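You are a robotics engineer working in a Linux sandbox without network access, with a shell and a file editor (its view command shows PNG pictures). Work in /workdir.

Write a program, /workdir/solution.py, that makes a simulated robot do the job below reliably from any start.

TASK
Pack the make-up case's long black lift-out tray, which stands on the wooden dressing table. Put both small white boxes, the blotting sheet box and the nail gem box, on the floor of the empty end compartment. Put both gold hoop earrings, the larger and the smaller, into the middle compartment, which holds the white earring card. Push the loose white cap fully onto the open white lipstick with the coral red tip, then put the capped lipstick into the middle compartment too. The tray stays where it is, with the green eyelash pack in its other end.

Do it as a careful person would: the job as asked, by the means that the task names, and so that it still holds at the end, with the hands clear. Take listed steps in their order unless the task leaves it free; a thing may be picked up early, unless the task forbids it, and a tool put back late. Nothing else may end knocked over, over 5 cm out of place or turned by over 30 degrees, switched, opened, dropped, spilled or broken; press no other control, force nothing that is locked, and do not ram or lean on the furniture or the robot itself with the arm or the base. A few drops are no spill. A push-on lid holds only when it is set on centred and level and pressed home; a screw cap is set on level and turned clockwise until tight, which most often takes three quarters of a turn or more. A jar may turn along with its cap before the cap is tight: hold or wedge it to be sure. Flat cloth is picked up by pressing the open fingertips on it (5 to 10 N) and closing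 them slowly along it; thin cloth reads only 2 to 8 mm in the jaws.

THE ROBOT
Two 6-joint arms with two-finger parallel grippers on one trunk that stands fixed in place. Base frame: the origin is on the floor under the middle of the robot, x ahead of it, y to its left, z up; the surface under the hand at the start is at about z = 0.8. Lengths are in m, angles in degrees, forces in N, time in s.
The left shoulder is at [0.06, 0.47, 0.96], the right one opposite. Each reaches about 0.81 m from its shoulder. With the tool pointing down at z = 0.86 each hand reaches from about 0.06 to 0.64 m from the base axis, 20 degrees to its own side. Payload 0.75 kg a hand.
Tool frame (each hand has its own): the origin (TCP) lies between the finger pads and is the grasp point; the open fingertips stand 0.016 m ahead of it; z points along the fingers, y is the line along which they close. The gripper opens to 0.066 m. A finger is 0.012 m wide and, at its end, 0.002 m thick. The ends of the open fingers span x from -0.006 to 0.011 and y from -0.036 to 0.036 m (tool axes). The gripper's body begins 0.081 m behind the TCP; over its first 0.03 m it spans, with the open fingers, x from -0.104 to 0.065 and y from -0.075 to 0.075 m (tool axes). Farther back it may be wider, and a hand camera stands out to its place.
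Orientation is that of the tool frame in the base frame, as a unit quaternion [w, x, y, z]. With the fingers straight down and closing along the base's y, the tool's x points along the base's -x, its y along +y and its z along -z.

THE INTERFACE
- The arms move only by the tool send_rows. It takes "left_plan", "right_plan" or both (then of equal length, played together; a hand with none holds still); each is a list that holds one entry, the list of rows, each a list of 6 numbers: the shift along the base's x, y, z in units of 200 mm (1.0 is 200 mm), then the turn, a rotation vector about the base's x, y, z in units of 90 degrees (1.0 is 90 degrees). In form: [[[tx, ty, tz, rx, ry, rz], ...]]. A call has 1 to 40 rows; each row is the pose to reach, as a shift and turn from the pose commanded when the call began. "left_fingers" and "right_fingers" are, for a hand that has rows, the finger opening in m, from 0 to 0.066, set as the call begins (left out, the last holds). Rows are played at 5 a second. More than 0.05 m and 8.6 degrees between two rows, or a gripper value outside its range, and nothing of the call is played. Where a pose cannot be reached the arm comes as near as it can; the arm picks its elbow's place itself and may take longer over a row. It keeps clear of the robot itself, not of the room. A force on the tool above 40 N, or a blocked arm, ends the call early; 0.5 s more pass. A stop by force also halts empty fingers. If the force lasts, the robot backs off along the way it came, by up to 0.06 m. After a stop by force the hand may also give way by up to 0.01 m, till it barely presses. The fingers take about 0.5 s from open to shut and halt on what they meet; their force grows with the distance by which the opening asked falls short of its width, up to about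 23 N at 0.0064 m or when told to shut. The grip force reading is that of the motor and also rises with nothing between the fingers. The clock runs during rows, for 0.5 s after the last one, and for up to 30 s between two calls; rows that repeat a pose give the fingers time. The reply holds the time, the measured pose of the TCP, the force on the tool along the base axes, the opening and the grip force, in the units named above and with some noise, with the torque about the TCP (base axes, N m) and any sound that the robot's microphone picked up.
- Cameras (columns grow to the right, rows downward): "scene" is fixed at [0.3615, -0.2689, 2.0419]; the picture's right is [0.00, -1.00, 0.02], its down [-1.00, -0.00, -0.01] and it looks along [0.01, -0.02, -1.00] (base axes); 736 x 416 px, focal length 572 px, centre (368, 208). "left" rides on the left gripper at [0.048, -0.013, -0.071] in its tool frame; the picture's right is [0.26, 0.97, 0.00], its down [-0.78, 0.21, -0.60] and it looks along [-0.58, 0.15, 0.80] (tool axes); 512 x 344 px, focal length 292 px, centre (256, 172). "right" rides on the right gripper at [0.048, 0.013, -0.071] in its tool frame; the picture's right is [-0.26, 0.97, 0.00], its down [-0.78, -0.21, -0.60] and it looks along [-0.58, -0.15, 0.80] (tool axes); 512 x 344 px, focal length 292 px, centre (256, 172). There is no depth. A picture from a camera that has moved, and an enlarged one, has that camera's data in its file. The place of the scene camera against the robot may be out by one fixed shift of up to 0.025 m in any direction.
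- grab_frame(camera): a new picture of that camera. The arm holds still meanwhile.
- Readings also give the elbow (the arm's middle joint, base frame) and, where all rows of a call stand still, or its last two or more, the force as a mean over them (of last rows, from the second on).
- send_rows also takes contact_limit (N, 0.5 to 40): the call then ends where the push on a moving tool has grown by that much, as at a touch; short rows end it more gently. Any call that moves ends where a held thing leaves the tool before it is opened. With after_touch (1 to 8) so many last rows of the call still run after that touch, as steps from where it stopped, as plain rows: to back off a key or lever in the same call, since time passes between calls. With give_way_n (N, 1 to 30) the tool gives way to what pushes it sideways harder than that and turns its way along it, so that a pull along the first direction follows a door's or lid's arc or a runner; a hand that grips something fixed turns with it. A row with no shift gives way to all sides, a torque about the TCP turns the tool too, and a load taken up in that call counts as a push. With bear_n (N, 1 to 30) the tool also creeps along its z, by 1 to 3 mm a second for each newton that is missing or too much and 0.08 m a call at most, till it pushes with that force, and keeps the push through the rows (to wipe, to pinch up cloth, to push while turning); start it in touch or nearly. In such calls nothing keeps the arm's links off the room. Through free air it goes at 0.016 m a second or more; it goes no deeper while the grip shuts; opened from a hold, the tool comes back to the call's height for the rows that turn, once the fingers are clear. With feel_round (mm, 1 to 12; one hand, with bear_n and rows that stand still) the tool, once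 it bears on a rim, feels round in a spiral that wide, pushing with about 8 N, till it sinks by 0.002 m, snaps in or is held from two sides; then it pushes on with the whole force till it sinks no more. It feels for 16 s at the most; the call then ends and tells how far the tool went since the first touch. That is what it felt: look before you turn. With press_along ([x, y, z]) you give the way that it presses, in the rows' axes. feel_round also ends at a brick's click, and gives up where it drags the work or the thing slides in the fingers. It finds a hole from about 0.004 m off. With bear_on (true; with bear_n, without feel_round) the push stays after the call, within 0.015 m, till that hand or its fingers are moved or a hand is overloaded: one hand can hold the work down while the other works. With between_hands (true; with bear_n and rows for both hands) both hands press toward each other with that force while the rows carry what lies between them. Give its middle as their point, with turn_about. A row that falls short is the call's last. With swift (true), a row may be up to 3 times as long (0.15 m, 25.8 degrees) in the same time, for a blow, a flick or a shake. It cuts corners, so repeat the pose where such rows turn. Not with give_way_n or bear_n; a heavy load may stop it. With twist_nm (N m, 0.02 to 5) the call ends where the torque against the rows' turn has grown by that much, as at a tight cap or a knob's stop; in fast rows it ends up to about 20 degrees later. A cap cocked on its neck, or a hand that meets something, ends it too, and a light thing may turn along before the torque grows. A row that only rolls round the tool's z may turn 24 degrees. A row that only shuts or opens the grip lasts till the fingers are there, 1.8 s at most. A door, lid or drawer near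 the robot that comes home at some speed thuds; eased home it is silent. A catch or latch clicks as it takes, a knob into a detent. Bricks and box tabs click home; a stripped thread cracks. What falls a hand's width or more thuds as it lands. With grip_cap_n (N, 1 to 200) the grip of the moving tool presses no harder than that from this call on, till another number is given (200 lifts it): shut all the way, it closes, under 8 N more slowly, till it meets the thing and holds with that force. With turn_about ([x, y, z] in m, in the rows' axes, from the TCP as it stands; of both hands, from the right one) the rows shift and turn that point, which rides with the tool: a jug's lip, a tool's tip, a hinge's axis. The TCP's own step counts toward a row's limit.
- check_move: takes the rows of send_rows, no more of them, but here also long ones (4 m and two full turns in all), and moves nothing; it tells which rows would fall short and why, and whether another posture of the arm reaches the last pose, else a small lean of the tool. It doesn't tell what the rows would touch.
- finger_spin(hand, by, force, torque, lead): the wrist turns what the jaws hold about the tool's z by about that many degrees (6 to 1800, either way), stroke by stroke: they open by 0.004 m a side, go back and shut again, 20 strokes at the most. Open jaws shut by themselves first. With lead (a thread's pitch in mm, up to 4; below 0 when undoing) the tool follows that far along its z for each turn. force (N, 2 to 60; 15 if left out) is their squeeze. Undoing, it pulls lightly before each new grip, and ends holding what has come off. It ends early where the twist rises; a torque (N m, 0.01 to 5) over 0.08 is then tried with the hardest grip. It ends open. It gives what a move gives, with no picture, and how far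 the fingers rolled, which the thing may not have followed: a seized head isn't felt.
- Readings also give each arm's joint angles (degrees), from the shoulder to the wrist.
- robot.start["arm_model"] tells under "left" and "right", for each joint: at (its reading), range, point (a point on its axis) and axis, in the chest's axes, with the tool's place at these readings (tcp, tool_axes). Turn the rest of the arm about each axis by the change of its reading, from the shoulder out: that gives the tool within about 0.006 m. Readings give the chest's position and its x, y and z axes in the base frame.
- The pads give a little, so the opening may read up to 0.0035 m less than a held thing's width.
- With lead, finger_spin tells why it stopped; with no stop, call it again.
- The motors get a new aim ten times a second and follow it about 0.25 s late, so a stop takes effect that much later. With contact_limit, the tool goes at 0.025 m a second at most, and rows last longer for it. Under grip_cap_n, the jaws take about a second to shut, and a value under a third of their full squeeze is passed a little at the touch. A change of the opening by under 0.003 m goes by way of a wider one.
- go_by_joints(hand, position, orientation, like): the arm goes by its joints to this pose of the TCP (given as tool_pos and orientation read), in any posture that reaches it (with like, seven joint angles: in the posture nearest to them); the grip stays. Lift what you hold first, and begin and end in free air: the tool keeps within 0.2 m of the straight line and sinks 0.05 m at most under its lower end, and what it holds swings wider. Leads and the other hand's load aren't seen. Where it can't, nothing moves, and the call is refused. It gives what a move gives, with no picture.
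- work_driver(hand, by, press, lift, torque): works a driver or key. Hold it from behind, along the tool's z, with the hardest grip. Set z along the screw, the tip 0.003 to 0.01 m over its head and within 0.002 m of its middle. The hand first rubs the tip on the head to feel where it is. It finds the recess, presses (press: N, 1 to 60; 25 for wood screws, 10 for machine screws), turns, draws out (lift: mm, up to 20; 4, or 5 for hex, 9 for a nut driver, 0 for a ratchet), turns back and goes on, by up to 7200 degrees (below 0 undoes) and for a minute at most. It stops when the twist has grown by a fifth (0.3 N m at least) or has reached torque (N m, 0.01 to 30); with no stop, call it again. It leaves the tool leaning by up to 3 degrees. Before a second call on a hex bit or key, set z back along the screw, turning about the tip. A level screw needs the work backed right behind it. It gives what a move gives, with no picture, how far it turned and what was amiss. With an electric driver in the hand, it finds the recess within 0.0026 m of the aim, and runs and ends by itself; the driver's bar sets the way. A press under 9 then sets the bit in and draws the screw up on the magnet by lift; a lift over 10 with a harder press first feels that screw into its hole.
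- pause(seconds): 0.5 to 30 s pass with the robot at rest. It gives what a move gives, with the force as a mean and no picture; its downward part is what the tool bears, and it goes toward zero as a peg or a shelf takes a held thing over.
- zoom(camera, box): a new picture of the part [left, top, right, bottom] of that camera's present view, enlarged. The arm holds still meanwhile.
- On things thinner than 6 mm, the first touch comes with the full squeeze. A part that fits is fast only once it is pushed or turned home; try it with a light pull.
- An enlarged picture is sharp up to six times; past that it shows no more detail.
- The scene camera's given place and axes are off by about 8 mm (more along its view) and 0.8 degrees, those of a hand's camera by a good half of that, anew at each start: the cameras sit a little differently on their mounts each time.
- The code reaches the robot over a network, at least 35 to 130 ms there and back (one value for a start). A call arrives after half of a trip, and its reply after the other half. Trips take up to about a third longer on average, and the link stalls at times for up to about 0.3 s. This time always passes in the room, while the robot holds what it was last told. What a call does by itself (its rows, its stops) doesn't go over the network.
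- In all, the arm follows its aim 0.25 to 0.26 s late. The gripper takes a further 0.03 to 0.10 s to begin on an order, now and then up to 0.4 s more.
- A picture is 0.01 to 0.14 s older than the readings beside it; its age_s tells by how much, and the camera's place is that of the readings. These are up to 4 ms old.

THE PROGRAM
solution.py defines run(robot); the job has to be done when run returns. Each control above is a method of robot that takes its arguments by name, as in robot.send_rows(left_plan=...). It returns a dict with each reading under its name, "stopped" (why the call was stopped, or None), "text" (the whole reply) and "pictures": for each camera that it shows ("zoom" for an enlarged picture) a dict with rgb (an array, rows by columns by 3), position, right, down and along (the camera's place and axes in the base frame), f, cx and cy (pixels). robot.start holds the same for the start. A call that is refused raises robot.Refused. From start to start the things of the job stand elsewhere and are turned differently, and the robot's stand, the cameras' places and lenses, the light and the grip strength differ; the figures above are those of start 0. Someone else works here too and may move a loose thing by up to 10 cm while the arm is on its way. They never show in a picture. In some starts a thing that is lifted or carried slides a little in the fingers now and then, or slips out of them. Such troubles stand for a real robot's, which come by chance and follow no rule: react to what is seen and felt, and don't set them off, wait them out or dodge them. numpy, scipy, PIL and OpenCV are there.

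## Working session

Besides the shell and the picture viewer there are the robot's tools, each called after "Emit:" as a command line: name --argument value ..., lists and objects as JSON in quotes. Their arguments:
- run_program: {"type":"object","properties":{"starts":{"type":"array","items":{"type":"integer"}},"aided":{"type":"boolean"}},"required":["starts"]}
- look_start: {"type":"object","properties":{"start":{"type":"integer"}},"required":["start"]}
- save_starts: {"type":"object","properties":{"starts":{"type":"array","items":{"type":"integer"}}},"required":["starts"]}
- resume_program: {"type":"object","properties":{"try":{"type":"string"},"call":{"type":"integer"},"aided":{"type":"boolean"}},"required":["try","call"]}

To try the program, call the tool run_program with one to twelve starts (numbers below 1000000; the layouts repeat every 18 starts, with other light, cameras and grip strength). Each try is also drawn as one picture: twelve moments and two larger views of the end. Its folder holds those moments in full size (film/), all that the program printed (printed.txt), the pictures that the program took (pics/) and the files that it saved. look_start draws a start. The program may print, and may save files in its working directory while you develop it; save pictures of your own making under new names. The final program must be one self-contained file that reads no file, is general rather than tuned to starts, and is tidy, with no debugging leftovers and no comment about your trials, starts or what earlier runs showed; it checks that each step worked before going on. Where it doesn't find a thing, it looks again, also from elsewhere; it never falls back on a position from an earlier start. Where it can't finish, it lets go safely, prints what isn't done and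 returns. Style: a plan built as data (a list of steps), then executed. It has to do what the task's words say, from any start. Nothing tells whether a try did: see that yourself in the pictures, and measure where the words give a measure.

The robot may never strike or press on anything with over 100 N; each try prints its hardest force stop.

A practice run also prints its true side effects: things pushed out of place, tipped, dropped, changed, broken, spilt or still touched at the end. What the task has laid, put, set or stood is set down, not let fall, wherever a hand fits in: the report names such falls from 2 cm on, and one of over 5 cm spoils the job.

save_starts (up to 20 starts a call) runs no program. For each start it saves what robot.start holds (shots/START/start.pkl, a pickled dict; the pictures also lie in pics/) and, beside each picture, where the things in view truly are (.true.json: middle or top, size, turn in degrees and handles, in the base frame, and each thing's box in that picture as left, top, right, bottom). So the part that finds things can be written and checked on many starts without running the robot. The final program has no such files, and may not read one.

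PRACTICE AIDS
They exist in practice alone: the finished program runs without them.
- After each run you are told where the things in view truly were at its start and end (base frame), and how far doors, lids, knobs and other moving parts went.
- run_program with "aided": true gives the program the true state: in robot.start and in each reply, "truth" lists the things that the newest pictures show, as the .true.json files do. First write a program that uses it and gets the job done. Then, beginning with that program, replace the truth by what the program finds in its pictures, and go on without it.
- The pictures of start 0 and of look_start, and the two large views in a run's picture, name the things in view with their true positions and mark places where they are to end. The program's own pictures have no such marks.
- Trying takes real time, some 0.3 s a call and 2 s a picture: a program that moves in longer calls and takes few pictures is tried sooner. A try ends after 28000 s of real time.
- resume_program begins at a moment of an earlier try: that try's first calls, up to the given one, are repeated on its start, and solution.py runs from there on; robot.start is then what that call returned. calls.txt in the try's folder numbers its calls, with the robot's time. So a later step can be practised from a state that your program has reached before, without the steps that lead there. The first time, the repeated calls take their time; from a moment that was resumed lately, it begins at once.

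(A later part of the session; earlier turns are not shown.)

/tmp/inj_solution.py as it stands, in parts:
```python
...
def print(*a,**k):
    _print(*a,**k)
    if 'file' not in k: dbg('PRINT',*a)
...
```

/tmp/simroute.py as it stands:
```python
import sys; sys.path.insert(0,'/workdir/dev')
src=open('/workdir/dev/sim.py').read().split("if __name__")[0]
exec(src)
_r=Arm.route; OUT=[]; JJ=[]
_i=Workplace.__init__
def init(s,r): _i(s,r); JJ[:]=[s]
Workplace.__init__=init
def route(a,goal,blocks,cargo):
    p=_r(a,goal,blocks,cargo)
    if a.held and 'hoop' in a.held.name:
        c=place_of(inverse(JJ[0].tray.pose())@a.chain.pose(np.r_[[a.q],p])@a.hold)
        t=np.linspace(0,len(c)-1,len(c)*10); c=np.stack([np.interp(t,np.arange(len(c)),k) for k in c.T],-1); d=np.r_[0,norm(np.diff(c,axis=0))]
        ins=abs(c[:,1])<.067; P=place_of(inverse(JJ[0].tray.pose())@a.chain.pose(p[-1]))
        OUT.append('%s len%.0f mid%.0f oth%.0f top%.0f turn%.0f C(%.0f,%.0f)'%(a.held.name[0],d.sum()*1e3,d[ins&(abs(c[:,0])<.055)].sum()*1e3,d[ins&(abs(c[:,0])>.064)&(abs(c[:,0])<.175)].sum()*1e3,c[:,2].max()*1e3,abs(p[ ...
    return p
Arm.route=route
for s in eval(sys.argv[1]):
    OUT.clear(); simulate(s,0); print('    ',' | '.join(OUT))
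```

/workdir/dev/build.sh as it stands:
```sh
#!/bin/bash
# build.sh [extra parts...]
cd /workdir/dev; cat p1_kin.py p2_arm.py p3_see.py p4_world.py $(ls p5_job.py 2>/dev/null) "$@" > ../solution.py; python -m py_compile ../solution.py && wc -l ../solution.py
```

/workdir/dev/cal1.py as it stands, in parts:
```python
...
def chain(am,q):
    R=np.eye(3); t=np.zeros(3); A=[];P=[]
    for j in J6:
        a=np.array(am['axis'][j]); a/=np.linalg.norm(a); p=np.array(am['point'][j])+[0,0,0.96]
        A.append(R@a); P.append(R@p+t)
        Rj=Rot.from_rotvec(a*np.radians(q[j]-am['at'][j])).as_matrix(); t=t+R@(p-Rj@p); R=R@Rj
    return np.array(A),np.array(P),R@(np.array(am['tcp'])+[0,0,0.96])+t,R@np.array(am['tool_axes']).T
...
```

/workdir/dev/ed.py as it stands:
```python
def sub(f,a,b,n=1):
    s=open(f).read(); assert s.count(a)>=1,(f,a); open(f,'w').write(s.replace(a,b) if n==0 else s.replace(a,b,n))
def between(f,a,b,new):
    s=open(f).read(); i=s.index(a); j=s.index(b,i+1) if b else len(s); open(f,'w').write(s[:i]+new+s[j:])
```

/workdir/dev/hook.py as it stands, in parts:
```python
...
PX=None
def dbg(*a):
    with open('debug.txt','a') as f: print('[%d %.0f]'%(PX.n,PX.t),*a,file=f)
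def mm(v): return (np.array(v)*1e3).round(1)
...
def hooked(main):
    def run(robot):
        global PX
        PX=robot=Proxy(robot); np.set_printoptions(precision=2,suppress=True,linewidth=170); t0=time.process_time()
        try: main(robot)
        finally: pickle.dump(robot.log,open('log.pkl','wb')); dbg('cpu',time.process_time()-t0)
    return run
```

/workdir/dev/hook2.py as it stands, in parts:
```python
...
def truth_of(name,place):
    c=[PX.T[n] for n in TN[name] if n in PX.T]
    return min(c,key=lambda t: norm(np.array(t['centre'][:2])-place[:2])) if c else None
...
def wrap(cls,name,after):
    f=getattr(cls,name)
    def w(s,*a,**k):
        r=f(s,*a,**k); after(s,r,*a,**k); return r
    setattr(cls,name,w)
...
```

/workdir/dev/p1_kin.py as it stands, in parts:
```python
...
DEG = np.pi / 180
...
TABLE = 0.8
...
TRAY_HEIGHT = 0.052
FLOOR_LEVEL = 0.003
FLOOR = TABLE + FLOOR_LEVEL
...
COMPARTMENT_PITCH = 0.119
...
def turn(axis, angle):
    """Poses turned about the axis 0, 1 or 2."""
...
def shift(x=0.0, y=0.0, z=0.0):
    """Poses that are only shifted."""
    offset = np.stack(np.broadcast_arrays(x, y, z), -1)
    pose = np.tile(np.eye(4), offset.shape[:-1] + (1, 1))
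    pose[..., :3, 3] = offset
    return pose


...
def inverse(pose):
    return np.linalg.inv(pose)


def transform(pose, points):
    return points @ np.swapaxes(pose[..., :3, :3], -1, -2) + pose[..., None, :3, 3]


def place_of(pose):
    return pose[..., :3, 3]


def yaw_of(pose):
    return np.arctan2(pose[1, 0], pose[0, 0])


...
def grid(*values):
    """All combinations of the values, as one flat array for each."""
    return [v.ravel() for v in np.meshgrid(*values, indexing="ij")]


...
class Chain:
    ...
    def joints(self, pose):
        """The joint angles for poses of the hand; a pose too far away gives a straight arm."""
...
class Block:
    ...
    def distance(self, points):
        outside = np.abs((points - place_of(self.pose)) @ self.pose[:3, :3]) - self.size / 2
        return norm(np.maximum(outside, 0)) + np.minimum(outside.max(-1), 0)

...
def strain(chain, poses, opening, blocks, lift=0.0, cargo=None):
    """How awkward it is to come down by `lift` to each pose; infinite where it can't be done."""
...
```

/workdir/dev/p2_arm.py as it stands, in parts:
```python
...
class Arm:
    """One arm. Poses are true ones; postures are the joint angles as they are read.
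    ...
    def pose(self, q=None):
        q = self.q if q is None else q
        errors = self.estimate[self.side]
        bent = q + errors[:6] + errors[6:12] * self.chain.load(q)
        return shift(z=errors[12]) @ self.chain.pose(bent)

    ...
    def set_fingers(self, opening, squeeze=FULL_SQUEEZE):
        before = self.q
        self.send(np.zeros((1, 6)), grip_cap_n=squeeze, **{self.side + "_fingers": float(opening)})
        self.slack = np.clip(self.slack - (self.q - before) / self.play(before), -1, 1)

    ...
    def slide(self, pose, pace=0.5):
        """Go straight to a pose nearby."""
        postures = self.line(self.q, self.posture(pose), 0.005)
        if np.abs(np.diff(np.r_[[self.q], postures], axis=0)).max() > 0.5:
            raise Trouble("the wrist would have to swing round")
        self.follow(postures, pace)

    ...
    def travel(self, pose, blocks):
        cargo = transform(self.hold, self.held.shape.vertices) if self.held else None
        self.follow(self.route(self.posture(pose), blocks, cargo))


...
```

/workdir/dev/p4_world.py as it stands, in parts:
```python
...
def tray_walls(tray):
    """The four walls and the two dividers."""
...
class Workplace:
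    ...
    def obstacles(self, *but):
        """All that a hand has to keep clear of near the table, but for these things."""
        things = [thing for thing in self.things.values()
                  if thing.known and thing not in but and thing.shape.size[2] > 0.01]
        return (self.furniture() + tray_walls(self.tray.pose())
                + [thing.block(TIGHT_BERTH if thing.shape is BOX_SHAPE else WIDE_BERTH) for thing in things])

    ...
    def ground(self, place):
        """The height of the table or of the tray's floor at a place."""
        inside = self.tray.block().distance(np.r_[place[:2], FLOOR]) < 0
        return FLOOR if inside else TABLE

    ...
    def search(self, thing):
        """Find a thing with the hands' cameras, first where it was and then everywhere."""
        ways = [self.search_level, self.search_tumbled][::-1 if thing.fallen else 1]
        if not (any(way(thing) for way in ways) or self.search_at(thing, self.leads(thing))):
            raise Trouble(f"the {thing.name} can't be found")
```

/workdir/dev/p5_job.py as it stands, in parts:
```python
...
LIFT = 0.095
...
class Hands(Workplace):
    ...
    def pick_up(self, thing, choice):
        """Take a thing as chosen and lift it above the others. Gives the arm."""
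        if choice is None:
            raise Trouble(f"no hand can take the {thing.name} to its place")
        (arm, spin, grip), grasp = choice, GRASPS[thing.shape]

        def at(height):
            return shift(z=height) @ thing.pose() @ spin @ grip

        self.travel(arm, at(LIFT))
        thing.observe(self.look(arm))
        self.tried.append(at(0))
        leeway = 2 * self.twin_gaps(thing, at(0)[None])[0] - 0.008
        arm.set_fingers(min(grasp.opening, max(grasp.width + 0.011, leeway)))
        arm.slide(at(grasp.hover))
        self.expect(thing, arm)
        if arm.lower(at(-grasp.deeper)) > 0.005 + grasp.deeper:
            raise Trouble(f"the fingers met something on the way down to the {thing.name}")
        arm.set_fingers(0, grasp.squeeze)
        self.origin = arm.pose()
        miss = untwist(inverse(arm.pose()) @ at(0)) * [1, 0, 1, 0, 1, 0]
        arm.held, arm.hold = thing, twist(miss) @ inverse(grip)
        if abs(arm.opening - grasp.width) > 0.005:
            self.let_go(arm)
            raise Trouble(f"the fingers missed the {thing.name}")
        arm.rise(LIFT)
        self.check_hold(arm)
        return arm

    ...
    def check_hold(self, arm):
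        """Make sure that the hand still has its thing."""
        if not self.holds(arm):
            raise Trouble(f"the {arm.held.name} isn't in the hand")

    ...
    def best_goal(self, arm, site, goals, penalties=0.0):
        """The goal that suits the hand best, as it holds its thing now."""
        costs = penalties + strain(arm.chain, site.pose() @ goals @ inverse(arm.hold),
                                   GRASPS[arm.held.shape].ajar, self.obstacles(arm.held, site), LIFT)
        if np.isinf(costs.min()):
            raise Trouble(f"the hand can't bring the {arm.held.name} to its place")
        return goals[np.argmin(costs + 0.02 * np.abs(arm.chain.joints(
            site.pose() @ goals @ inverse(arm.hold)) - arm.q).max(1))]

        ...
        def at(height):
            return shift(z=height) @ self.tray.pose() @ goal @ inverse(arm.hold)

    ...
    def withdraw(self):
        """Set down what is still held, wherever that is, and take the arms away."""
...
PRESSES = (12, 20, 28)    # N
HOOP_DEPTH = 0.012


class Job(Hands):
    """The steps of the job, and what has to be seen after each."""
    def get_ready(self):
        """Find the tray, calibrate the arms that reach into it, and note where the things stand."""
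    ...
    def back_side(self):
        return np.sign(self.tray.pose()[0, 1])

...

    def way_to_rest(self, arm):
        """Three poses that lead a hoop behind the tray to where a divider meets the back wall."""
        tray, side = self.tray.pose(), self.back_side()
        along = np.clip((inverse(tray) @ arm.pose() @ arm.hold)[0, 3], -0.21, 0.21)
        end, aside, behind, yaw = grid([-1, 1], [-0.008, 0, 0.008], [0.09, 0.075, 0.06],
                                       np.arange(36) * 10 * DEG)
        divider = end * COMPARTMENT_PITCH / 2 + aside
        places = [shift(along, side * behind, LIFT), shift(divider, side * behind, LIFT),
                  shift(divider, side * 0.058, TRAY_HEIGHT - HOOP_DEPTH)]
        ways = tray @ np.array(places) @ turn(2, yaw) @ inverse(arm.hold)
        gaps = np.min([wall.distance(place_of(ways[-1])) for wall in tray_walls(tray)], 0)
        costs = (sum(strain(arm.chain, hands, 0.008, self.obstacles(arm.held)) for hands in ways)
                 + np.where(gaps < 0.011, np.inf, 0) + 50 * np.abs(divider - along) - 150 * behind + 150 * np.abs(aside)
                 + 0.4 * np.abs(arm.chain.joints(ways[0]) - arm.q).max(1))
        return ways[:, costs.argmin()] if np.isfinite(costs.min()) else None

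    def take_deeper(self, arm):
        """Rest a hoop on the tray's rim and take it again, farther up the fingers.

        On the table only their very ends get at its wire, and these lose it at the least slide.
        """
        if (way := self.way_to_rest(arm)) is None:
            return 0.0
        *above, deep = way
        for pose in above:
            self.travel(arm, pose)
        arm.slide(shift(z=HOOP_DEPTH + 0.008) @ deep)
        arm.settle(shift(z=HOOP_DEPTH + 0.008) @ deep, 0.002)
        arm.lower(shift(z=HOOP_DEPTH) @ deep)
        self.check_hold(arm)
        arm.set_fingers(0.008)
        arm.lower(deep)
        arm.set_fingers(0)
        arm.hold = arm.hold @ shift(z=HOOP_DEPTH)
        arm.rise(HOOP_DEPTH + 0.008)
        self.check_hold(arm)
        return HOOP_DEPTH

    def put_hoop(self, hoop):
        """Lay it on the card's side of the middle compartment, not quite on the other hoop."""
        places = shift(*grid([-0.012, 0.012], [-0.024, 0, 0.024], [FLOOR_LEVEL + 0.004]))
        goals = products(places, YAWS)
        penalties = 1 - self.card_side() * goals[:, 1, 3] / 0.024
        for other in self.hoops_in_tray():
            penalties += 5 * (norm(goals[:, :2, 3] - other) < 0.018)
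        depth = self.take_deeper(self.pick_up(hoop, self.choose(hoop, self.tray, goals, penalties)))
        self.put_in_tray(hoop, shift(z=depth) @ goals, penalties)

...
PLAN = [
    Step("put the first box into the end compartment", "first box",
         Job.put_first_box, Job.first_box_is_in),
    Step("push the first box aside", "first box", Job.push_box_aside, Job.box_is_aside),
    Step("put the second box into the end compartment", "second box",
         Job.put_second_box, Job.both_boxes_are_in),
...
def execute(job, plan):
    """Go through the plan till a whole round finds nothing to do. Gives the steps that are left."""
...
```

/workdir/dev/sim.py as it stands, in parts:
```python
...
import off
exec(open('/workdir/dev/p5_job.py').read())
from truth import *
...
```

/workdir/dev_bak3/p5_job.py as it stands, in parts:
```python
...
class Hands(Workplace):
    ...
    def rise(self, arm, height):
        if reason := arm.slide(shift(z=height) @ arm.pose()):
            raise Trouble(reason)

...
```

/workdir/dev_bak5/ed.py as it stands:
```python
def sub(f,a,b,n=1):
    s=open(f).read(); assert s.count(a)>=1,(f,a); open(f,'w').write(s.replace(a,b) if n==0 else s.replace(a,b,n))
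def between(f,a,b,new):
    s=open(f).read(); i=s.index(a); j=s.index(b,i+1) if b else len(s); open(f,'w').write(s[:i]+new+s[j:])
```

```bash
cd /workdir/runs; for d in 029_start34 029_start22; do echo "== $d"; sed -n '/=== STEP/,$p' $d/debug.txt | grep -E "RING|hold |STOP|PRINT|lower|settle|fingers|choose" | sed -E 's/tyaw.*ttilt/tilt/' | cut -c1-170; done
```

```text
== 029_start34
[70 128]   choose first hoop ('right', 'lean 0', array([ 23.76,  21.43, 118.33,  -0.  ,  40.24,  23.76]))
[73 132]     fingers 0.022 -> 0.0218 0.0 z 894.9
[79 138]     lower [-0.6  0.7  3.1] [ 0.1  0.1 -0.6] z 799.1 F [-0.5, -0.6, 17.9]
[80 139] STOP stopped in row 1 (right hand): the force on the tool passed its limit at 40 N (the readings are from after the stop); the commanded pose is now the measured
[80 139]     fingers 0 -> 0.0099 0.1 z 799.3
[80 139]    RING before in tray [-252.   -67.4    2. ] tilt 0 tips [-280.   -67.    -0.7] open 0.0099
[81 140]     fingers 0.014 -> 0.0126 0.1 z 799.3
[81 140]    RING fingers (0.014,) in tray [-252.   -67.4    2. ] tilt 0 tips [-281.4  -66.9   -0.7] open 0.0126
[84 143]     fingers 0.066 -> 0.066 0.2 z 896.0
[84 143] TROUBLE in pick_up the fingers missed the first hoop
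[84 143] PRINT While trying to put the first hoop into the middle compartment: the fingers missed the first hoop.
[86 144]   choose first hoop ('right', 'lean 0', array([ 25.71,  25.79, 111.3 ,   0.  ,  42.91, -49.29]))
[89 150]     fingers 0.022 -> 0.0221 0.0 z 895.9
[94 156]     lower [0.4 0.8 2.8] [ 0.2 -0.2  0.3] z 798.8 F [1.1, 2.1, 15.0]
[95 156]     fingers 0 -> 0.0041 23.7 z 798.6
[96 158]   hold first hoop 0.0041 err [-7.7 -1.4 -0.9] tilt 0 tilt 0 vs 1
[99 167]     settle [-0.1  0.2 -0.6] [ 0.1 -0.1 -0.1] z 857.9 F [11.0, 13.2, -1.7]
[100 168]     lower [-0.3 -0.9  0.7] [-0.1  0.1  0.1] z 851.2 F [-1.2, -0.2, 5.6]
[100 168]   hold first hoop 0.0034 err [-8.8  0.2 -0.7] tilt 0 tilt 0 vs 0
[100 168]    RING before in tray [-70.9 -60.   54. ] tilt 0 tips [-87.5 -36.9  51.2] open 0.0034
[101 169]     fingers 0.008 -> 0.0088 0.0 z 850.5
[101 169]    RING fingers (0.008,) in tray [-70.9 -60.   53. ] tilt 4 tips [-87.  -37.5  50.5] open 0.0088
[103 171]     lower [1.2 0.5 0.6] [ 0.2 -0.3  0.1] z 839.1 F [2.9, 1.9, 6.7]
[103 171]    RING before in tray [-70.9 -60.   53. ] tilt 4 tips [-86.1 -38.4  39.1] open 0.0088
[104 171]     fingers 0 -> 0.0031 24.1 z 838.4
[104 171]    RING fingers (0,) in tray [-68.9 -60.   54. ] tilt 8 tips [-86.2 -38.9  38.4] open 0.0031
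[106 173]   hold first hoop 0.0031 err [-7.6  0.1 -1.7] tilt 8 tilt 8 vs 0
[107 176]   hold first hoop 0.0031 err [-7.9 -1.  -1.1] tilt 8 tilt 8 vs 1
[108 178]     settle [1.4 0.4 1.5] [-0.  -0.   0.2] z 867.0 F [2.9, 2.5, 5.7]
[114 185]     lower [-0.7 -0.8  0.5] [0.1 0.  0.3] z 805.1 F [1.1, 4.0, 6.9]
[114 185]   hold first hoop 0.0031 err [-7.4 -1.5 -1.8] tilt 9 tilt 9 vs 0
[114 185]    RING before in tray [10.3 23.9 21. ] tilt 9 tips [-7.8  3.9  5.1] open 0.0031
[115 186]     fingers 0.014 -> 0.0139 0.1 z 805.0
[115 186]    RING fingers (0.014,) in tray [10.3 23.9  5. ] tilt 0 tips [-8.   3.9  5. ] open 0.0139
[118 190]     fingers 0.066 -> 0.066 0.1 z 900.4
[123 197]   choose second hoop ('left', 'lean 5', array([-30.91,  42.27,  82.45,   0.1 ,  50.29,  -0.97]))
[126 201]     fingers 0.022 -> 0.0218 0.0 z 895.8
[132 208]     lower [-0.5  0.4  4.6] [ 0.1  0.1 -0. ] z 801.0 F [1.3, -0.8, 10.6]
[133 209]     fingers 0 -> 0.0034 24.4 z 800.6
[134 211]   hold second hoop 0.0034 err [-2.9 -4.5 -1.2] tilt 1 tilt 1 vs 0
[138 218]     settle [-1.5  0.7 -0.1] [0.5 0.6 0.3] z 860.6 F [6.0, -9.6, -4.7]
[139 220]     lower [ 0.1 -0.8 -1.1] [ 0.1  0.2 -0.1] z 851.6 F [2.9, -3.7, 5.9]
[139 220]   hold second hoop 0.0027 err [-5.2 -1.9 -1.5] tilt 1 tilt 1 vs 0
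[139 220]    RING before in tray [ 58.2 -56.8  53. ] tilt 1 tips [ 82.7 -43.2  51.6] open 0.0027
[140 221]     fingers 0.008 -> 0.0075 0.1 z 850.6
[140 221]    RING fingers (0.008,) in tray [ 58.2 -56.8  52. ] tilt 4 tips [ 83.6 -44.3  50.6] open 0.0075
[142 222]     lower [0.7 0.5 0.7] [ 0.1 -0.1  0. ] z 841.3 F [2.8, -3.8, 5.5]
[142 222]    RING before in tray [ 58.2 -56.8  52. ] tilt 4 tips [ 83.9 -43.9  41.3] open 0.0075
[143 223]     fingers 0 -> 0.0027 23.7 z 840.6
[143 223]    RING fingers (0,) in tray [ 60.2 -55.8  53. ] tilt 6 tips [ 84.2 -43.8  40.6] open 0.0027
[145 224]   hold second hoop 0.0027 err [-3.8 -2.2 -1.8] tilt 7 tilt 7 vs 0
[146 227]   hold second hoop 0.0027 err [-6.3 -3.  -1.1] tilt 7 tilt 0 vs 1
[147 228]     settle [ 0.9 -0.6  0.4] [-0.2 -0.4 -0. ] z 868.1 F [2.1, -5.9, 5.4]
[153 235]     lower [-1.6 -0.4 -1.6] [-0.   0.2 -0.1] z 805.1 F [-2.5, 6.5, 2.8]
[153 235]   hold second hoop 0.0027 err [-5.8 -3.1 -0.8] tilt 7 tilt 0 vs 0
[153 235]    RING before in tray [10.3 23.9  5. ] tilt 0 tips [12.5 12.3  5.1] open 0.0027
[154 237]     fingers 0.014 -> 0.0136 0.2 z 804.5
[154 237]    RING fingers (0.014,) in tray [10.3 23.9  5. ] tilt 0 tips [12.7 12.1  4.5] open 0.0136
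[157 240]     fingers 0.066 -> 0.066 0.0 z 904.4
== 029_start22
[64 107]   choose first hoop ('right', 'lean 0', array([10.83, 35.41, 94.75,  0.  , 49.84, -4.17]))
[67 111]     fingers 0.022 -> 0.0216 0.0 z 894.4
[73 118]     lower [-0.3 -0.6  3.1] [-0.  -0.3  0.1] z 799.1 F [0.1, -2.0, 13.1]
[74 118]     fingers 0 -> 0.0024 28.2 z 799.0
[75 120]   hold first hoop 0.0024 err [-2.6  1.7 -1.3] tilt 0 tilt 0 vs 1
[76 125]   hold first hoop 0.0024 err [-5.2  2.1 -0.9] tilt 1 tilt 1 vs 1
[78 128]     settle [-1.4  0.4 -2. ] [-0.1  0.5  0.2] z 864.0 F [2.5, 2.4, 3.0]
[83 134]     lower [-0.4  0.3  1.2] [-0.1 -0.2  0. ] z 806.2 F [4.4, 4.0, 5.9]
[83 134]   hold first hoop 0.0024 err [-5.   1.7 -1.1] tilt 0 tilt 0 vs 0
[83 134]    RING before in tray [-12.6  24.1   9. ] tilt 0 tips [-12.2  -4.6   6.2] open 0.0024
[84 135]     fingers 0.014 -> 0.0145 0.0 z 805.7
[84 135]    RING fingers (0.014,) in tray [-12.8  23.1   5. ] tilt 0 tips [-11.9  -4.6   5.7] open 0.0145
[87 138]     fingers 0.066 -> 0.0658 0.1 z 901.7
[92 146]   choose second hoop ('left', 'lean 25', array([ -34.32,   64.47,   44.01,  -19.98,   53.75, -129.95]))
[96 154]     fingers 0.022 -> 0.022 0.0 z 897.8
[98 156] PRINT While trying to put the second hoop into the middle compartment: the second hoop isn't seen where it was.
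[100 159]     fingers 0.066 -> 0.0658 0.1 z 896.2
[110 179]   choose second hoop ('left', 'lean 15', array([ -34.98,   60.63,   49.02,  -15.45,   65.91, -104.19]))
[114 189]     fingers 0.022 -> 0.0218 0.1 z 892.2
[121 196]     lower [ 0.8 -0.7  3.2] [-0.1 -0.2 -0.1] z 800.5 F [-1.5, 3.2, 6.8]
[122 197]     fingers 0 -> 0.0029 27.7 z 800.5
[123 200]   hold second hoop 0.0024 err [-3.3 -0.1  0.6] tilt 2 tilt 2 vs 0
[127 212]     settle [ 0.1 -0.5 -1.3] [ 0.2 -0.1 -0.4] z 859.2 F [3.4, -3.0, 6.5]
[128 214]     lower [1.4 0.5 0.9] [ 0.1 -0.1  0. ] z 853.4 F [1.1, -4.2, 6.8]
[128 214]   hold second hoop 0.0024 err [-1.3  2.1  0.6] tilt 1 tilt 1 vs 0
[128 214]    RING before in tray [-60.5  56.4  53. ] tilt 1 tips [-34.7  46.5  53.4] open 0.0024
[129 214]     fingers 0.008 -> 0.0088 0.1 z 852.5
[129 214]    RING fingers (0.008,) in tray [-60.5  56.4  52. ] tilt 4 tips [-34.9  46.4  52.5] open 0.0088
[132 217]     lower [-1.9 -0.1 -3.9] [ 0.4  0.1 -0.2] z 836.6 F [-4.1, 9.1, 3.3]
[132 217]    RING before in tray [-60.5  56.4  53. ] tilt 5 tips [-34.6  43.2  36.6] open 0.0088
[133 218]     fingers 0 -> 0.0018 27.8 z 836.4
[133 218]    RING fingers (0,) in tray [-58.9  53.1  54. ] tilt 9 tips [-34.4  43.2  36.4] open 0.0018
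[135 219]   hold second hoop 0.0018 err [-1.   3.1 -4.9] tilt 9 tilt 9 vs 0
[138 230]   hold second hoop 0.0018 err [-1.8  0.1 -4.6] tilt 9 tilt 9 vs 0
[139 231]     settle [-0.7  0.6 -0.3] [-0.2 -0.1  0.2] z 867.1 F [3.8, -5.5, 5.8]
[145 238]     lower [0.1 0.1 0.5] [-0.1  0.3 -0.4] z 807.0 F [-13.7, 20.2, 2.8]
[145 238]   hold second hoop 0.0018 err [-2.8 -0.1 -5. ] tilt 9 tilt 9 vs 0
[145 238]    RING before in tray [ 9.4 22.9 24. ] tilt 9 tips [13.2 -4.1  7. ] open 0.0018
[146 239]     fingers 0.014 -> 0.0136 0.2 z 807.3
[146 239]    RING fingers (0.014,) in tray [10.6 23.7  8. ] tilt 5 tips [14.6 -3.2  7.3] open 0.0136
[149 243]     fingers 0.066 -> 0.0658 0.2 z 903.6
```

```bash
cd /workdir/dev; python - <<'E'
from ed import *
f='p5_job.py'
between(f,'    def way_to_rest(self, arm):','    def take_deeper(self, arm):','''    def way_to_rest(self, arm):
        """Three poses of a hand that bring its hoop to where a divider meets the back wall.

        As far as the case leaves room, the way leads behind the tray and not over it.
        """
        tray, blocks = self.tray.pose(), self.obstacles(arm.held)
        start = np.clip((inverse(tray) @ arm.pose() @ arm.hold)[0, 3], -0.21, 0.21)
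        end, aside, yaw = grid([-1, 1], [-0.008, 0, 0.008], np.arange(36) * 10 * DEG)
        divider = end * COMPARTMENT_PITCH / 2 + aside
        costs, ways = 50 * np.abs(divider - start) + 150 * np.abs(aside), []
        for along, acrosses, height in [(start, np.linspace(0, 0.09, 7), LIFT),
                                        (divider, np.linspace(REST, 0.09, 3), LIFT),
                                        (divider, np.array([REST]), TRAY_HEIGHT - HOOP_DEPTH)]:
            acrosses = acrosses[:, None]
            hands = (tray @ shift(along, self.back_side() * acrosses, height) @ turn(2, yaw)
                     @ inverse(arm.hold))
            strains = [strain(arm.chain, row, SLACK_GRIP, blocks) for row in hands] - 70 * acrosses
            ways.append(hands[strains.argmin(0), np.arange(len(yaw))])
            costs += strains.min(0)
        costs += 0.4 * np.abs(arm.chain.joints(ways[-1]) - arm.q).max(1)
        for wall in tray_walls(tray):
            costs[wall.distance(place_of(ways[-1])) < 0.011] = np.inf
        return [hands[costs.argmin()] for hands in ways] if np.isfinite(costs.min()) else None

''')
sub(f,"arm.set_fingers(0.008)","arm.set_fingers(SLACK_GRIP)")
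sub(f,"HOOP_DEPTH = 0.012\n",'''REST = 0.058              # from the tray's long axis to the middle of a hoop that rests on the rim
HOOP_DEPTH = 0.011        # how far up the fingers a hoop is taken there
SLACK_GRIP = 0.008        # the opening meanwhile
''')
sub(f,"[-0.024, 0, 0.024], [FLOOR_LEVEL + 0.004]))","[-0.024, 0, 0.024], [FLOOR_LEVEL + 0.003]))")
sub(f,"costs + 0.02 * np.abs(arm.chain.joints(","costs + 0.15 * np.abs(arm.chain.joints(")
sub(f,'''        self.travel(arm, at(LIFT))
        self.check_hold(arm)
        arm.slide(at(TRAY_HEIGHT + 0.008))
        arm.settle''','''        if self.ground(place_of(arm.pose() @ arm.hold)) == FLOOR:
            arm.travel(at(TRAY_HEIGHT + 0.008), self.obstacles(thing))
        else:
            self.travel(arm, at(LIFT))
            arm.slide(at(TRAY_HEIGHT + 0.008))
        self.check_hold(arm)
        arm.settle''')
E
(python /tmp/simroute.py 'range(0,9)' > /tmp/a.txt 2>&1 &  python /tmp/simroute.py 'range(9,18)' > /tmp/b.txt 2>&1; wait); cat /tmp/a.txt /tmp/b.txt | sed -E 's/ top(95|11.)//g; s/mid0 //g; s/oth0 //g' | cut -c1-330
```

```text
0 0 OK t=247 cpu 7 ready r | r0 | r15 | r15 | r0 | r0
     f len284 turn18 C(85,90) | f len25 turn5 C(60,90) | f len157 mid150 top124 turn123 C(12,-24) | s len363 turn204 C(210,90) | s len142 turn22 C(68,90) | s len163 mid140 oth5 top125 turn151 C(12,-24)
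1 0 OK t=255 cpu 8 ready lr | l0 | l0 | l0 | r5 | r0
     f len71 turn68 C(207,90) | f len187 oth111 turn17 C(68,58) | f len161 mid83 oth32 top125 turn20 C(12,24) | s len361 turn100 C(210,90) | s len151 turn14 C(59,74) | s len145 mid88 top124 turn23 C(12,24)
2 0 OK t=254 cpu 8 ready lr | l0 | l0 | l10 | r5 | r15
     f len238 turn269 C(177,90) | f len362 turn10 C(68,90) | f len151 mid83 oth56 top124 turn14 C(12,24) | s len425 turn94 C(210,90) | s len150 turn11 C(59,90) | s len145 mid88 top124 turn23 C(12,24)
3 0 OK t=298 cpu 9 ready lr | l5 | l0 | l0 | r25 | r0 | While trying to put the capped lipstick into the middle compartment: the hand can't bring the lipstick to its place. | r20
     f len75 turn27 C(210,90) | f len157 oth45 turn17 C(67,74) | f len162 mid97 oth18 top125 turn39 C(12,-24) | s len288 turn92 C(210,90) | s len150 turn7 C(60,90) | s len167 mid162 top123 turn110 C(12,-24)
4 0 OK t=253 cpu 7 ready lr | l10 | l0 | l25 | r0 | r0
     f len238 turn29 C(98,90) | f len30 turn4 C(67,90) | f len256 mid74 oth131 top123 turn38 C(12,24) | s len376 turn116 C(210,15) | s len273 mid112 oth112 turn25 C(59,58) | s len59 mid54 top77 turn36 C(12,24)
5 0 OK t=240 cpu 7 ready lr | l0 | l0 | l25 | r0 | r0
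     f len37 turn12 C(160,90) | f len98 oth28 turn13 C(68,58) | f len87 mid73 oth3 top77 turn35 C(12,24) | s len269 turn124 C(210,60) | s len158 oth112 turn19 C(59,58) | s len79 mid75 top77 turn9 C(12,24)
6 0 OK t=314 cpu 9 ready lr | l5 | r0 | l5 | r0 | l10 | r0 | r10
     f len84 turn71 C(182,90) | f len129 oth39 turn9 C(67,74) | f len161 mid89 oth20 top124 turn41 C(12,-24) | s len269 turn94 C(210,90) | s len142 turn13 C(67,90) | s len178 mid107 oth58 top125 turn40 C(12,-24)
7 0 OK t=249 cpu 7 ready l | l0 | l0 | l5 | l20 | l0
     f len145 turn31 C(117,90) | f len57 turn7 C(59,90) | f len162 mid156 top125 turn19 C(12,-24) | s len456 turn203 C(210,90) | s len158 turn21 C(51,90) | s len195 mid195 top123 turn89 C(12,-24)
8 0 OK t=247 cpu 7 ready lr | l5 | l0 | l30 | r0 | r0
     f len229 turn75 C(158,90) | f len96 oth28 turn13 C(67,58) | f len99 mid84 oth3 top77 turn34 C(12,-0) | s len174 turn137 C(210,60) | s len160 oth112 turn17 C(60,58) | s len79 mid75 top77 turn9 C(12,24)
9 0 OK t=302 cpu 9 ready lr | l5 | r0 | l5 | r0 | l0 | r0 | r0
     f len39 turn88 C(210,90) | f len253 oth41 turn13 C(68,74) | f len158 mid127 oth8 top124 turn41 C(12,-24) | s len140 turn97 C(210,90) | s len300 turn16 C(68,74) | s len178 mid107 oth58 top125 turn50 C(12,-24)
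10 0 OK t=264 cpu 8 ready lr | l0 | l0 | l10 | r0 | r25
     f len54 turn12 C(210,90) | f len195 mid5 oth131 turn18 C(51,58) | f len52 mid52 top77 turn11 C(12,24) | s len353 turn168 C(210,90) | s len151 turn13 C(59,90) | s len129 mid69 top125 turn54 C(12,24)
11 0 OK t=251 cpu 7 ready lr | l0 | l0 | l20 | r0 | r0
     f len275 turn75 C(197,90) | f len192 oth110 turn9 C(68,58) | f len87 mid74 oth3 top77 turn35 C(12,24) | s len93 turn38 C(210,90) | s len151 turn14 C(60,74) | s len146 mid88 top124 turn23 C(12,24)
12 0 OK t=269 cpu 7 ready lr | l0 | l0 | l15 | r15 | r0
     f len58 turn23 C(173,90) | f len123 oth87 turn13 C(67,58) | f len133 mid63 oth58 top124 turn47 C(12,24) | s len394 turn274 C(210,90) | s len150 turn14 C(60,90) | s len128 mid69 top124 turn44 C(12,24)
13 0 OK t=259 cpu 7 ready lr | l0 | l0 | l15 | r0 | r0
     f len59 turn24 C(100,90) | f len32 turn4 C(68,90) | f len133 mid63 oth58 top124 turn48 C(12,24) | s len483 turn107 C(210,90) | s len150 turn17 C(60,90) | s len129 mid69 top125 turn55 C(12,24)
14 0 OK t=249 cpu 7 ready lr | l0 | l0 | l10 | r5 | r10
     f len66 turn10 C(169,90) | f len124 oth93 turn12 C(68,58) | f len134 mid64 oth58 top124 turn50 C(12,24) | s len70 turn22 C(210,90) | s len389 turn17 C(67,74) | s len133 mid64 oth57 top124 turn40 C(12,24)
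15 0 OK t=261 cpu 8 ready lr | l5 | l0 | l25 | r5 | r0
     f len143 turn53 C(81,90) | f len22 turn3 C(59,90) | f len149 mid121 top123 turn46 C(12,24) | s len479 turn150 C(210,90) | s len150 turn6 C(59,90) | s len220 mid109 oth69 top124 turn245 C(12,24)
16 0 OK t=296 cpu 9 ready lr | l5 | r0 | l5 | r0 | l5 | r0 | r10
     f len113 turn74 C(210,90) | f len150 turn9 C(60,90) | f len149 mid140 top124 turn11 C(12,-24) | s len48 turn54 C(210,90) | s len142 turn17 C(68,90) | s len154 mid129 oth7 top124 turn38 C(12,-24)
17 0 OK t=284 cpu 9 ready lr | l10 | l5 | l30 | r0 | r0
     f len585 top122 turn274 C(168,90) | f len151 oth101 turn6 C(51,74) | f len246 mid246 top122 turn298 C(12,-0) | s len199 turn120 C(210,60) | s len151 oth112 turn20 C(59,58) | s len79 mid75 top77 turn16 C(12,24)
```

```bash
cd /workdir/runs; grep -h -E "PRINT.*(left the tool|isn't in the hand)" */debug.txt | sed -E 's/^\[[0-9 ]*\] PRINT While trying to //; s/stopped in row [0-9]+ \((left|right) hand\)//' | cut -c1-100 | sort | uniq -c; python - <<'E'
import glob,re
ev=[];n=0
for f in sorted(glob.glob('/workdir/runs/*/debug.txt')):
    prev=None
    for l in open(f):
        if 'pick_up' in l and 'TROUBLE' not in l: prev=None; 
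        m=re.search(r'  hold (\w+ box|cap|lipstick) [\d.]+ err \[(.*?)\]',l)
        if m:
            z=float(m[2].split()[-1])-(2.3 if m[1]=='lipstick' else 0)
            if prev is None: n+=1; prev=0
            if z-prev>2.6: ev.append((f.split('/')[3],m[1],round(z-prev,1)))
            prev=z
print(n,ev)
E
```

```text
      1 [154 236] PRINT : the held thing left the tool; the commanded pose is now the measured one
      1 [176 275] PRINT : the held thing left the tool; the commanded pose is now the measured one
      9 push the cap onto the lipstick: the cap isn't in the hand as it was.
      7 put the first hoop into the middle compartment: : the held thing left the tool; the commanded pose i
     13 put the first hoop into the middle compartment: the first hoop isn't in the hand.
      4 put the second hoop into the middle compartment: : the held thing left the tool; the commanded pose 
     11 put the second hoop into the middle compartment: the second hoop isn't in the hand.
122 [('018_start20', 'second box', 4.1), ('018_start29', 'second box', 4.9), ('018_start34', 'first box', 3.8), ('018_start34', 'second box', 6.2), ('018_start39', 'second box', 3.6), ('018_start40', 'second box', 3.6), ('019_start29', 'second box', 4.2), ('019_start43', 'first box', 5.9), ('019_start43', 'second box', 3.9), ('019_start46', 'second box', 6.3), ('019_start46', 'second box', 4.2), ('020_start33', 'first box', 3.8), ('020_start33', 'second box', 6.0), ('020_start37', 'lipstick', 2.9), ('028_start50', 'first box', 4.5)]
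```

```bash
cd /workdir/dev; python - <<'E'
from ed import *
f='p5_job.py'
sub(f,'''        if self.ground(place_of(arm.pose() @ arm.hold)) == FLOOR:
            arm.travel(at(TRAY_HEIGHT + 0.008), self.obstacles(thing))
        else:
            self.travel(arm, at(LIFT))
            arm.slide(at(TRAY_HEIGHT + 0.008))
        self.check_hold(arm)
        arm.settle''','''        self.travel(arm, at(LIFT))
        self.check_hold(arm)
        arm.slide(at(TRAY_HEIGHT + 0.008))
        arm.settle''')
sub(f,"        arm.rise(HOOP_DEPTH + 0.008)\n","        arm.rise(HOOP_DEPTH + LIFT - TRAY_HEIGHT)\n")
E
cat >> hook2.py <<'E'

def ring_truth(job,arm,tag):
    t=truth_of(arm.held.name,place_of(arm.pose())); tr=PX.T.get('lift-out tray')
    if not (t and tr): return
    T=shift(*tr['centre'][:2],TABLE)@turn(2,yaw_of(job.tray.pose()))
    dbg('   RING',tag,'in tray',mm(transform(inverse(T),np.array([t['centre']]))[0]),'tilt',t['tilt'],'tips',mm(place_of(inverse(job.tray.pose())@arm.pose())),'open',arm.opening)
JOB=[]
wrap(Workplace,'__init__',lambda s,r,*a: JOB.append(s))
wrap(Job,'way_to_rest',lambda s,r,arm: dbg('  way',r and [mm(place_of(inverse(s.tray.pose())@h@arm.hold)) for h in r]))
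_sf2=Arm.set_fingers
def sf2(a,*x):
    if a.held and 'hoop' in a.held.name: ring_truth(JOB[0],a,'before')
    _sf2(a,*x)
    if a.held and 'hoop' in a.held.name: ring_truth(JOB[0],a,'fingers %s'%(x,))
Arm.set_fingers=sf2
E
cat > x_deep.py <<'E'

def experiment(robot):
    job=Job(robot); job.get_ready(); execute(job,PLAN[3:5]); job.withdraw()
run=hooked(experiment)
E
./build.sh hook.py hook2.py; python sim.py '[4,17]' '[0]'
```

```text
1984 ../solution.py
4 0 OK t=256 cpu 9 ready lr | l10 | l0 | l25 | r0 | r0
17 0 OK t=289 cpu 10 ready lr | l10 | l5 | l30 | r0 | r0
```

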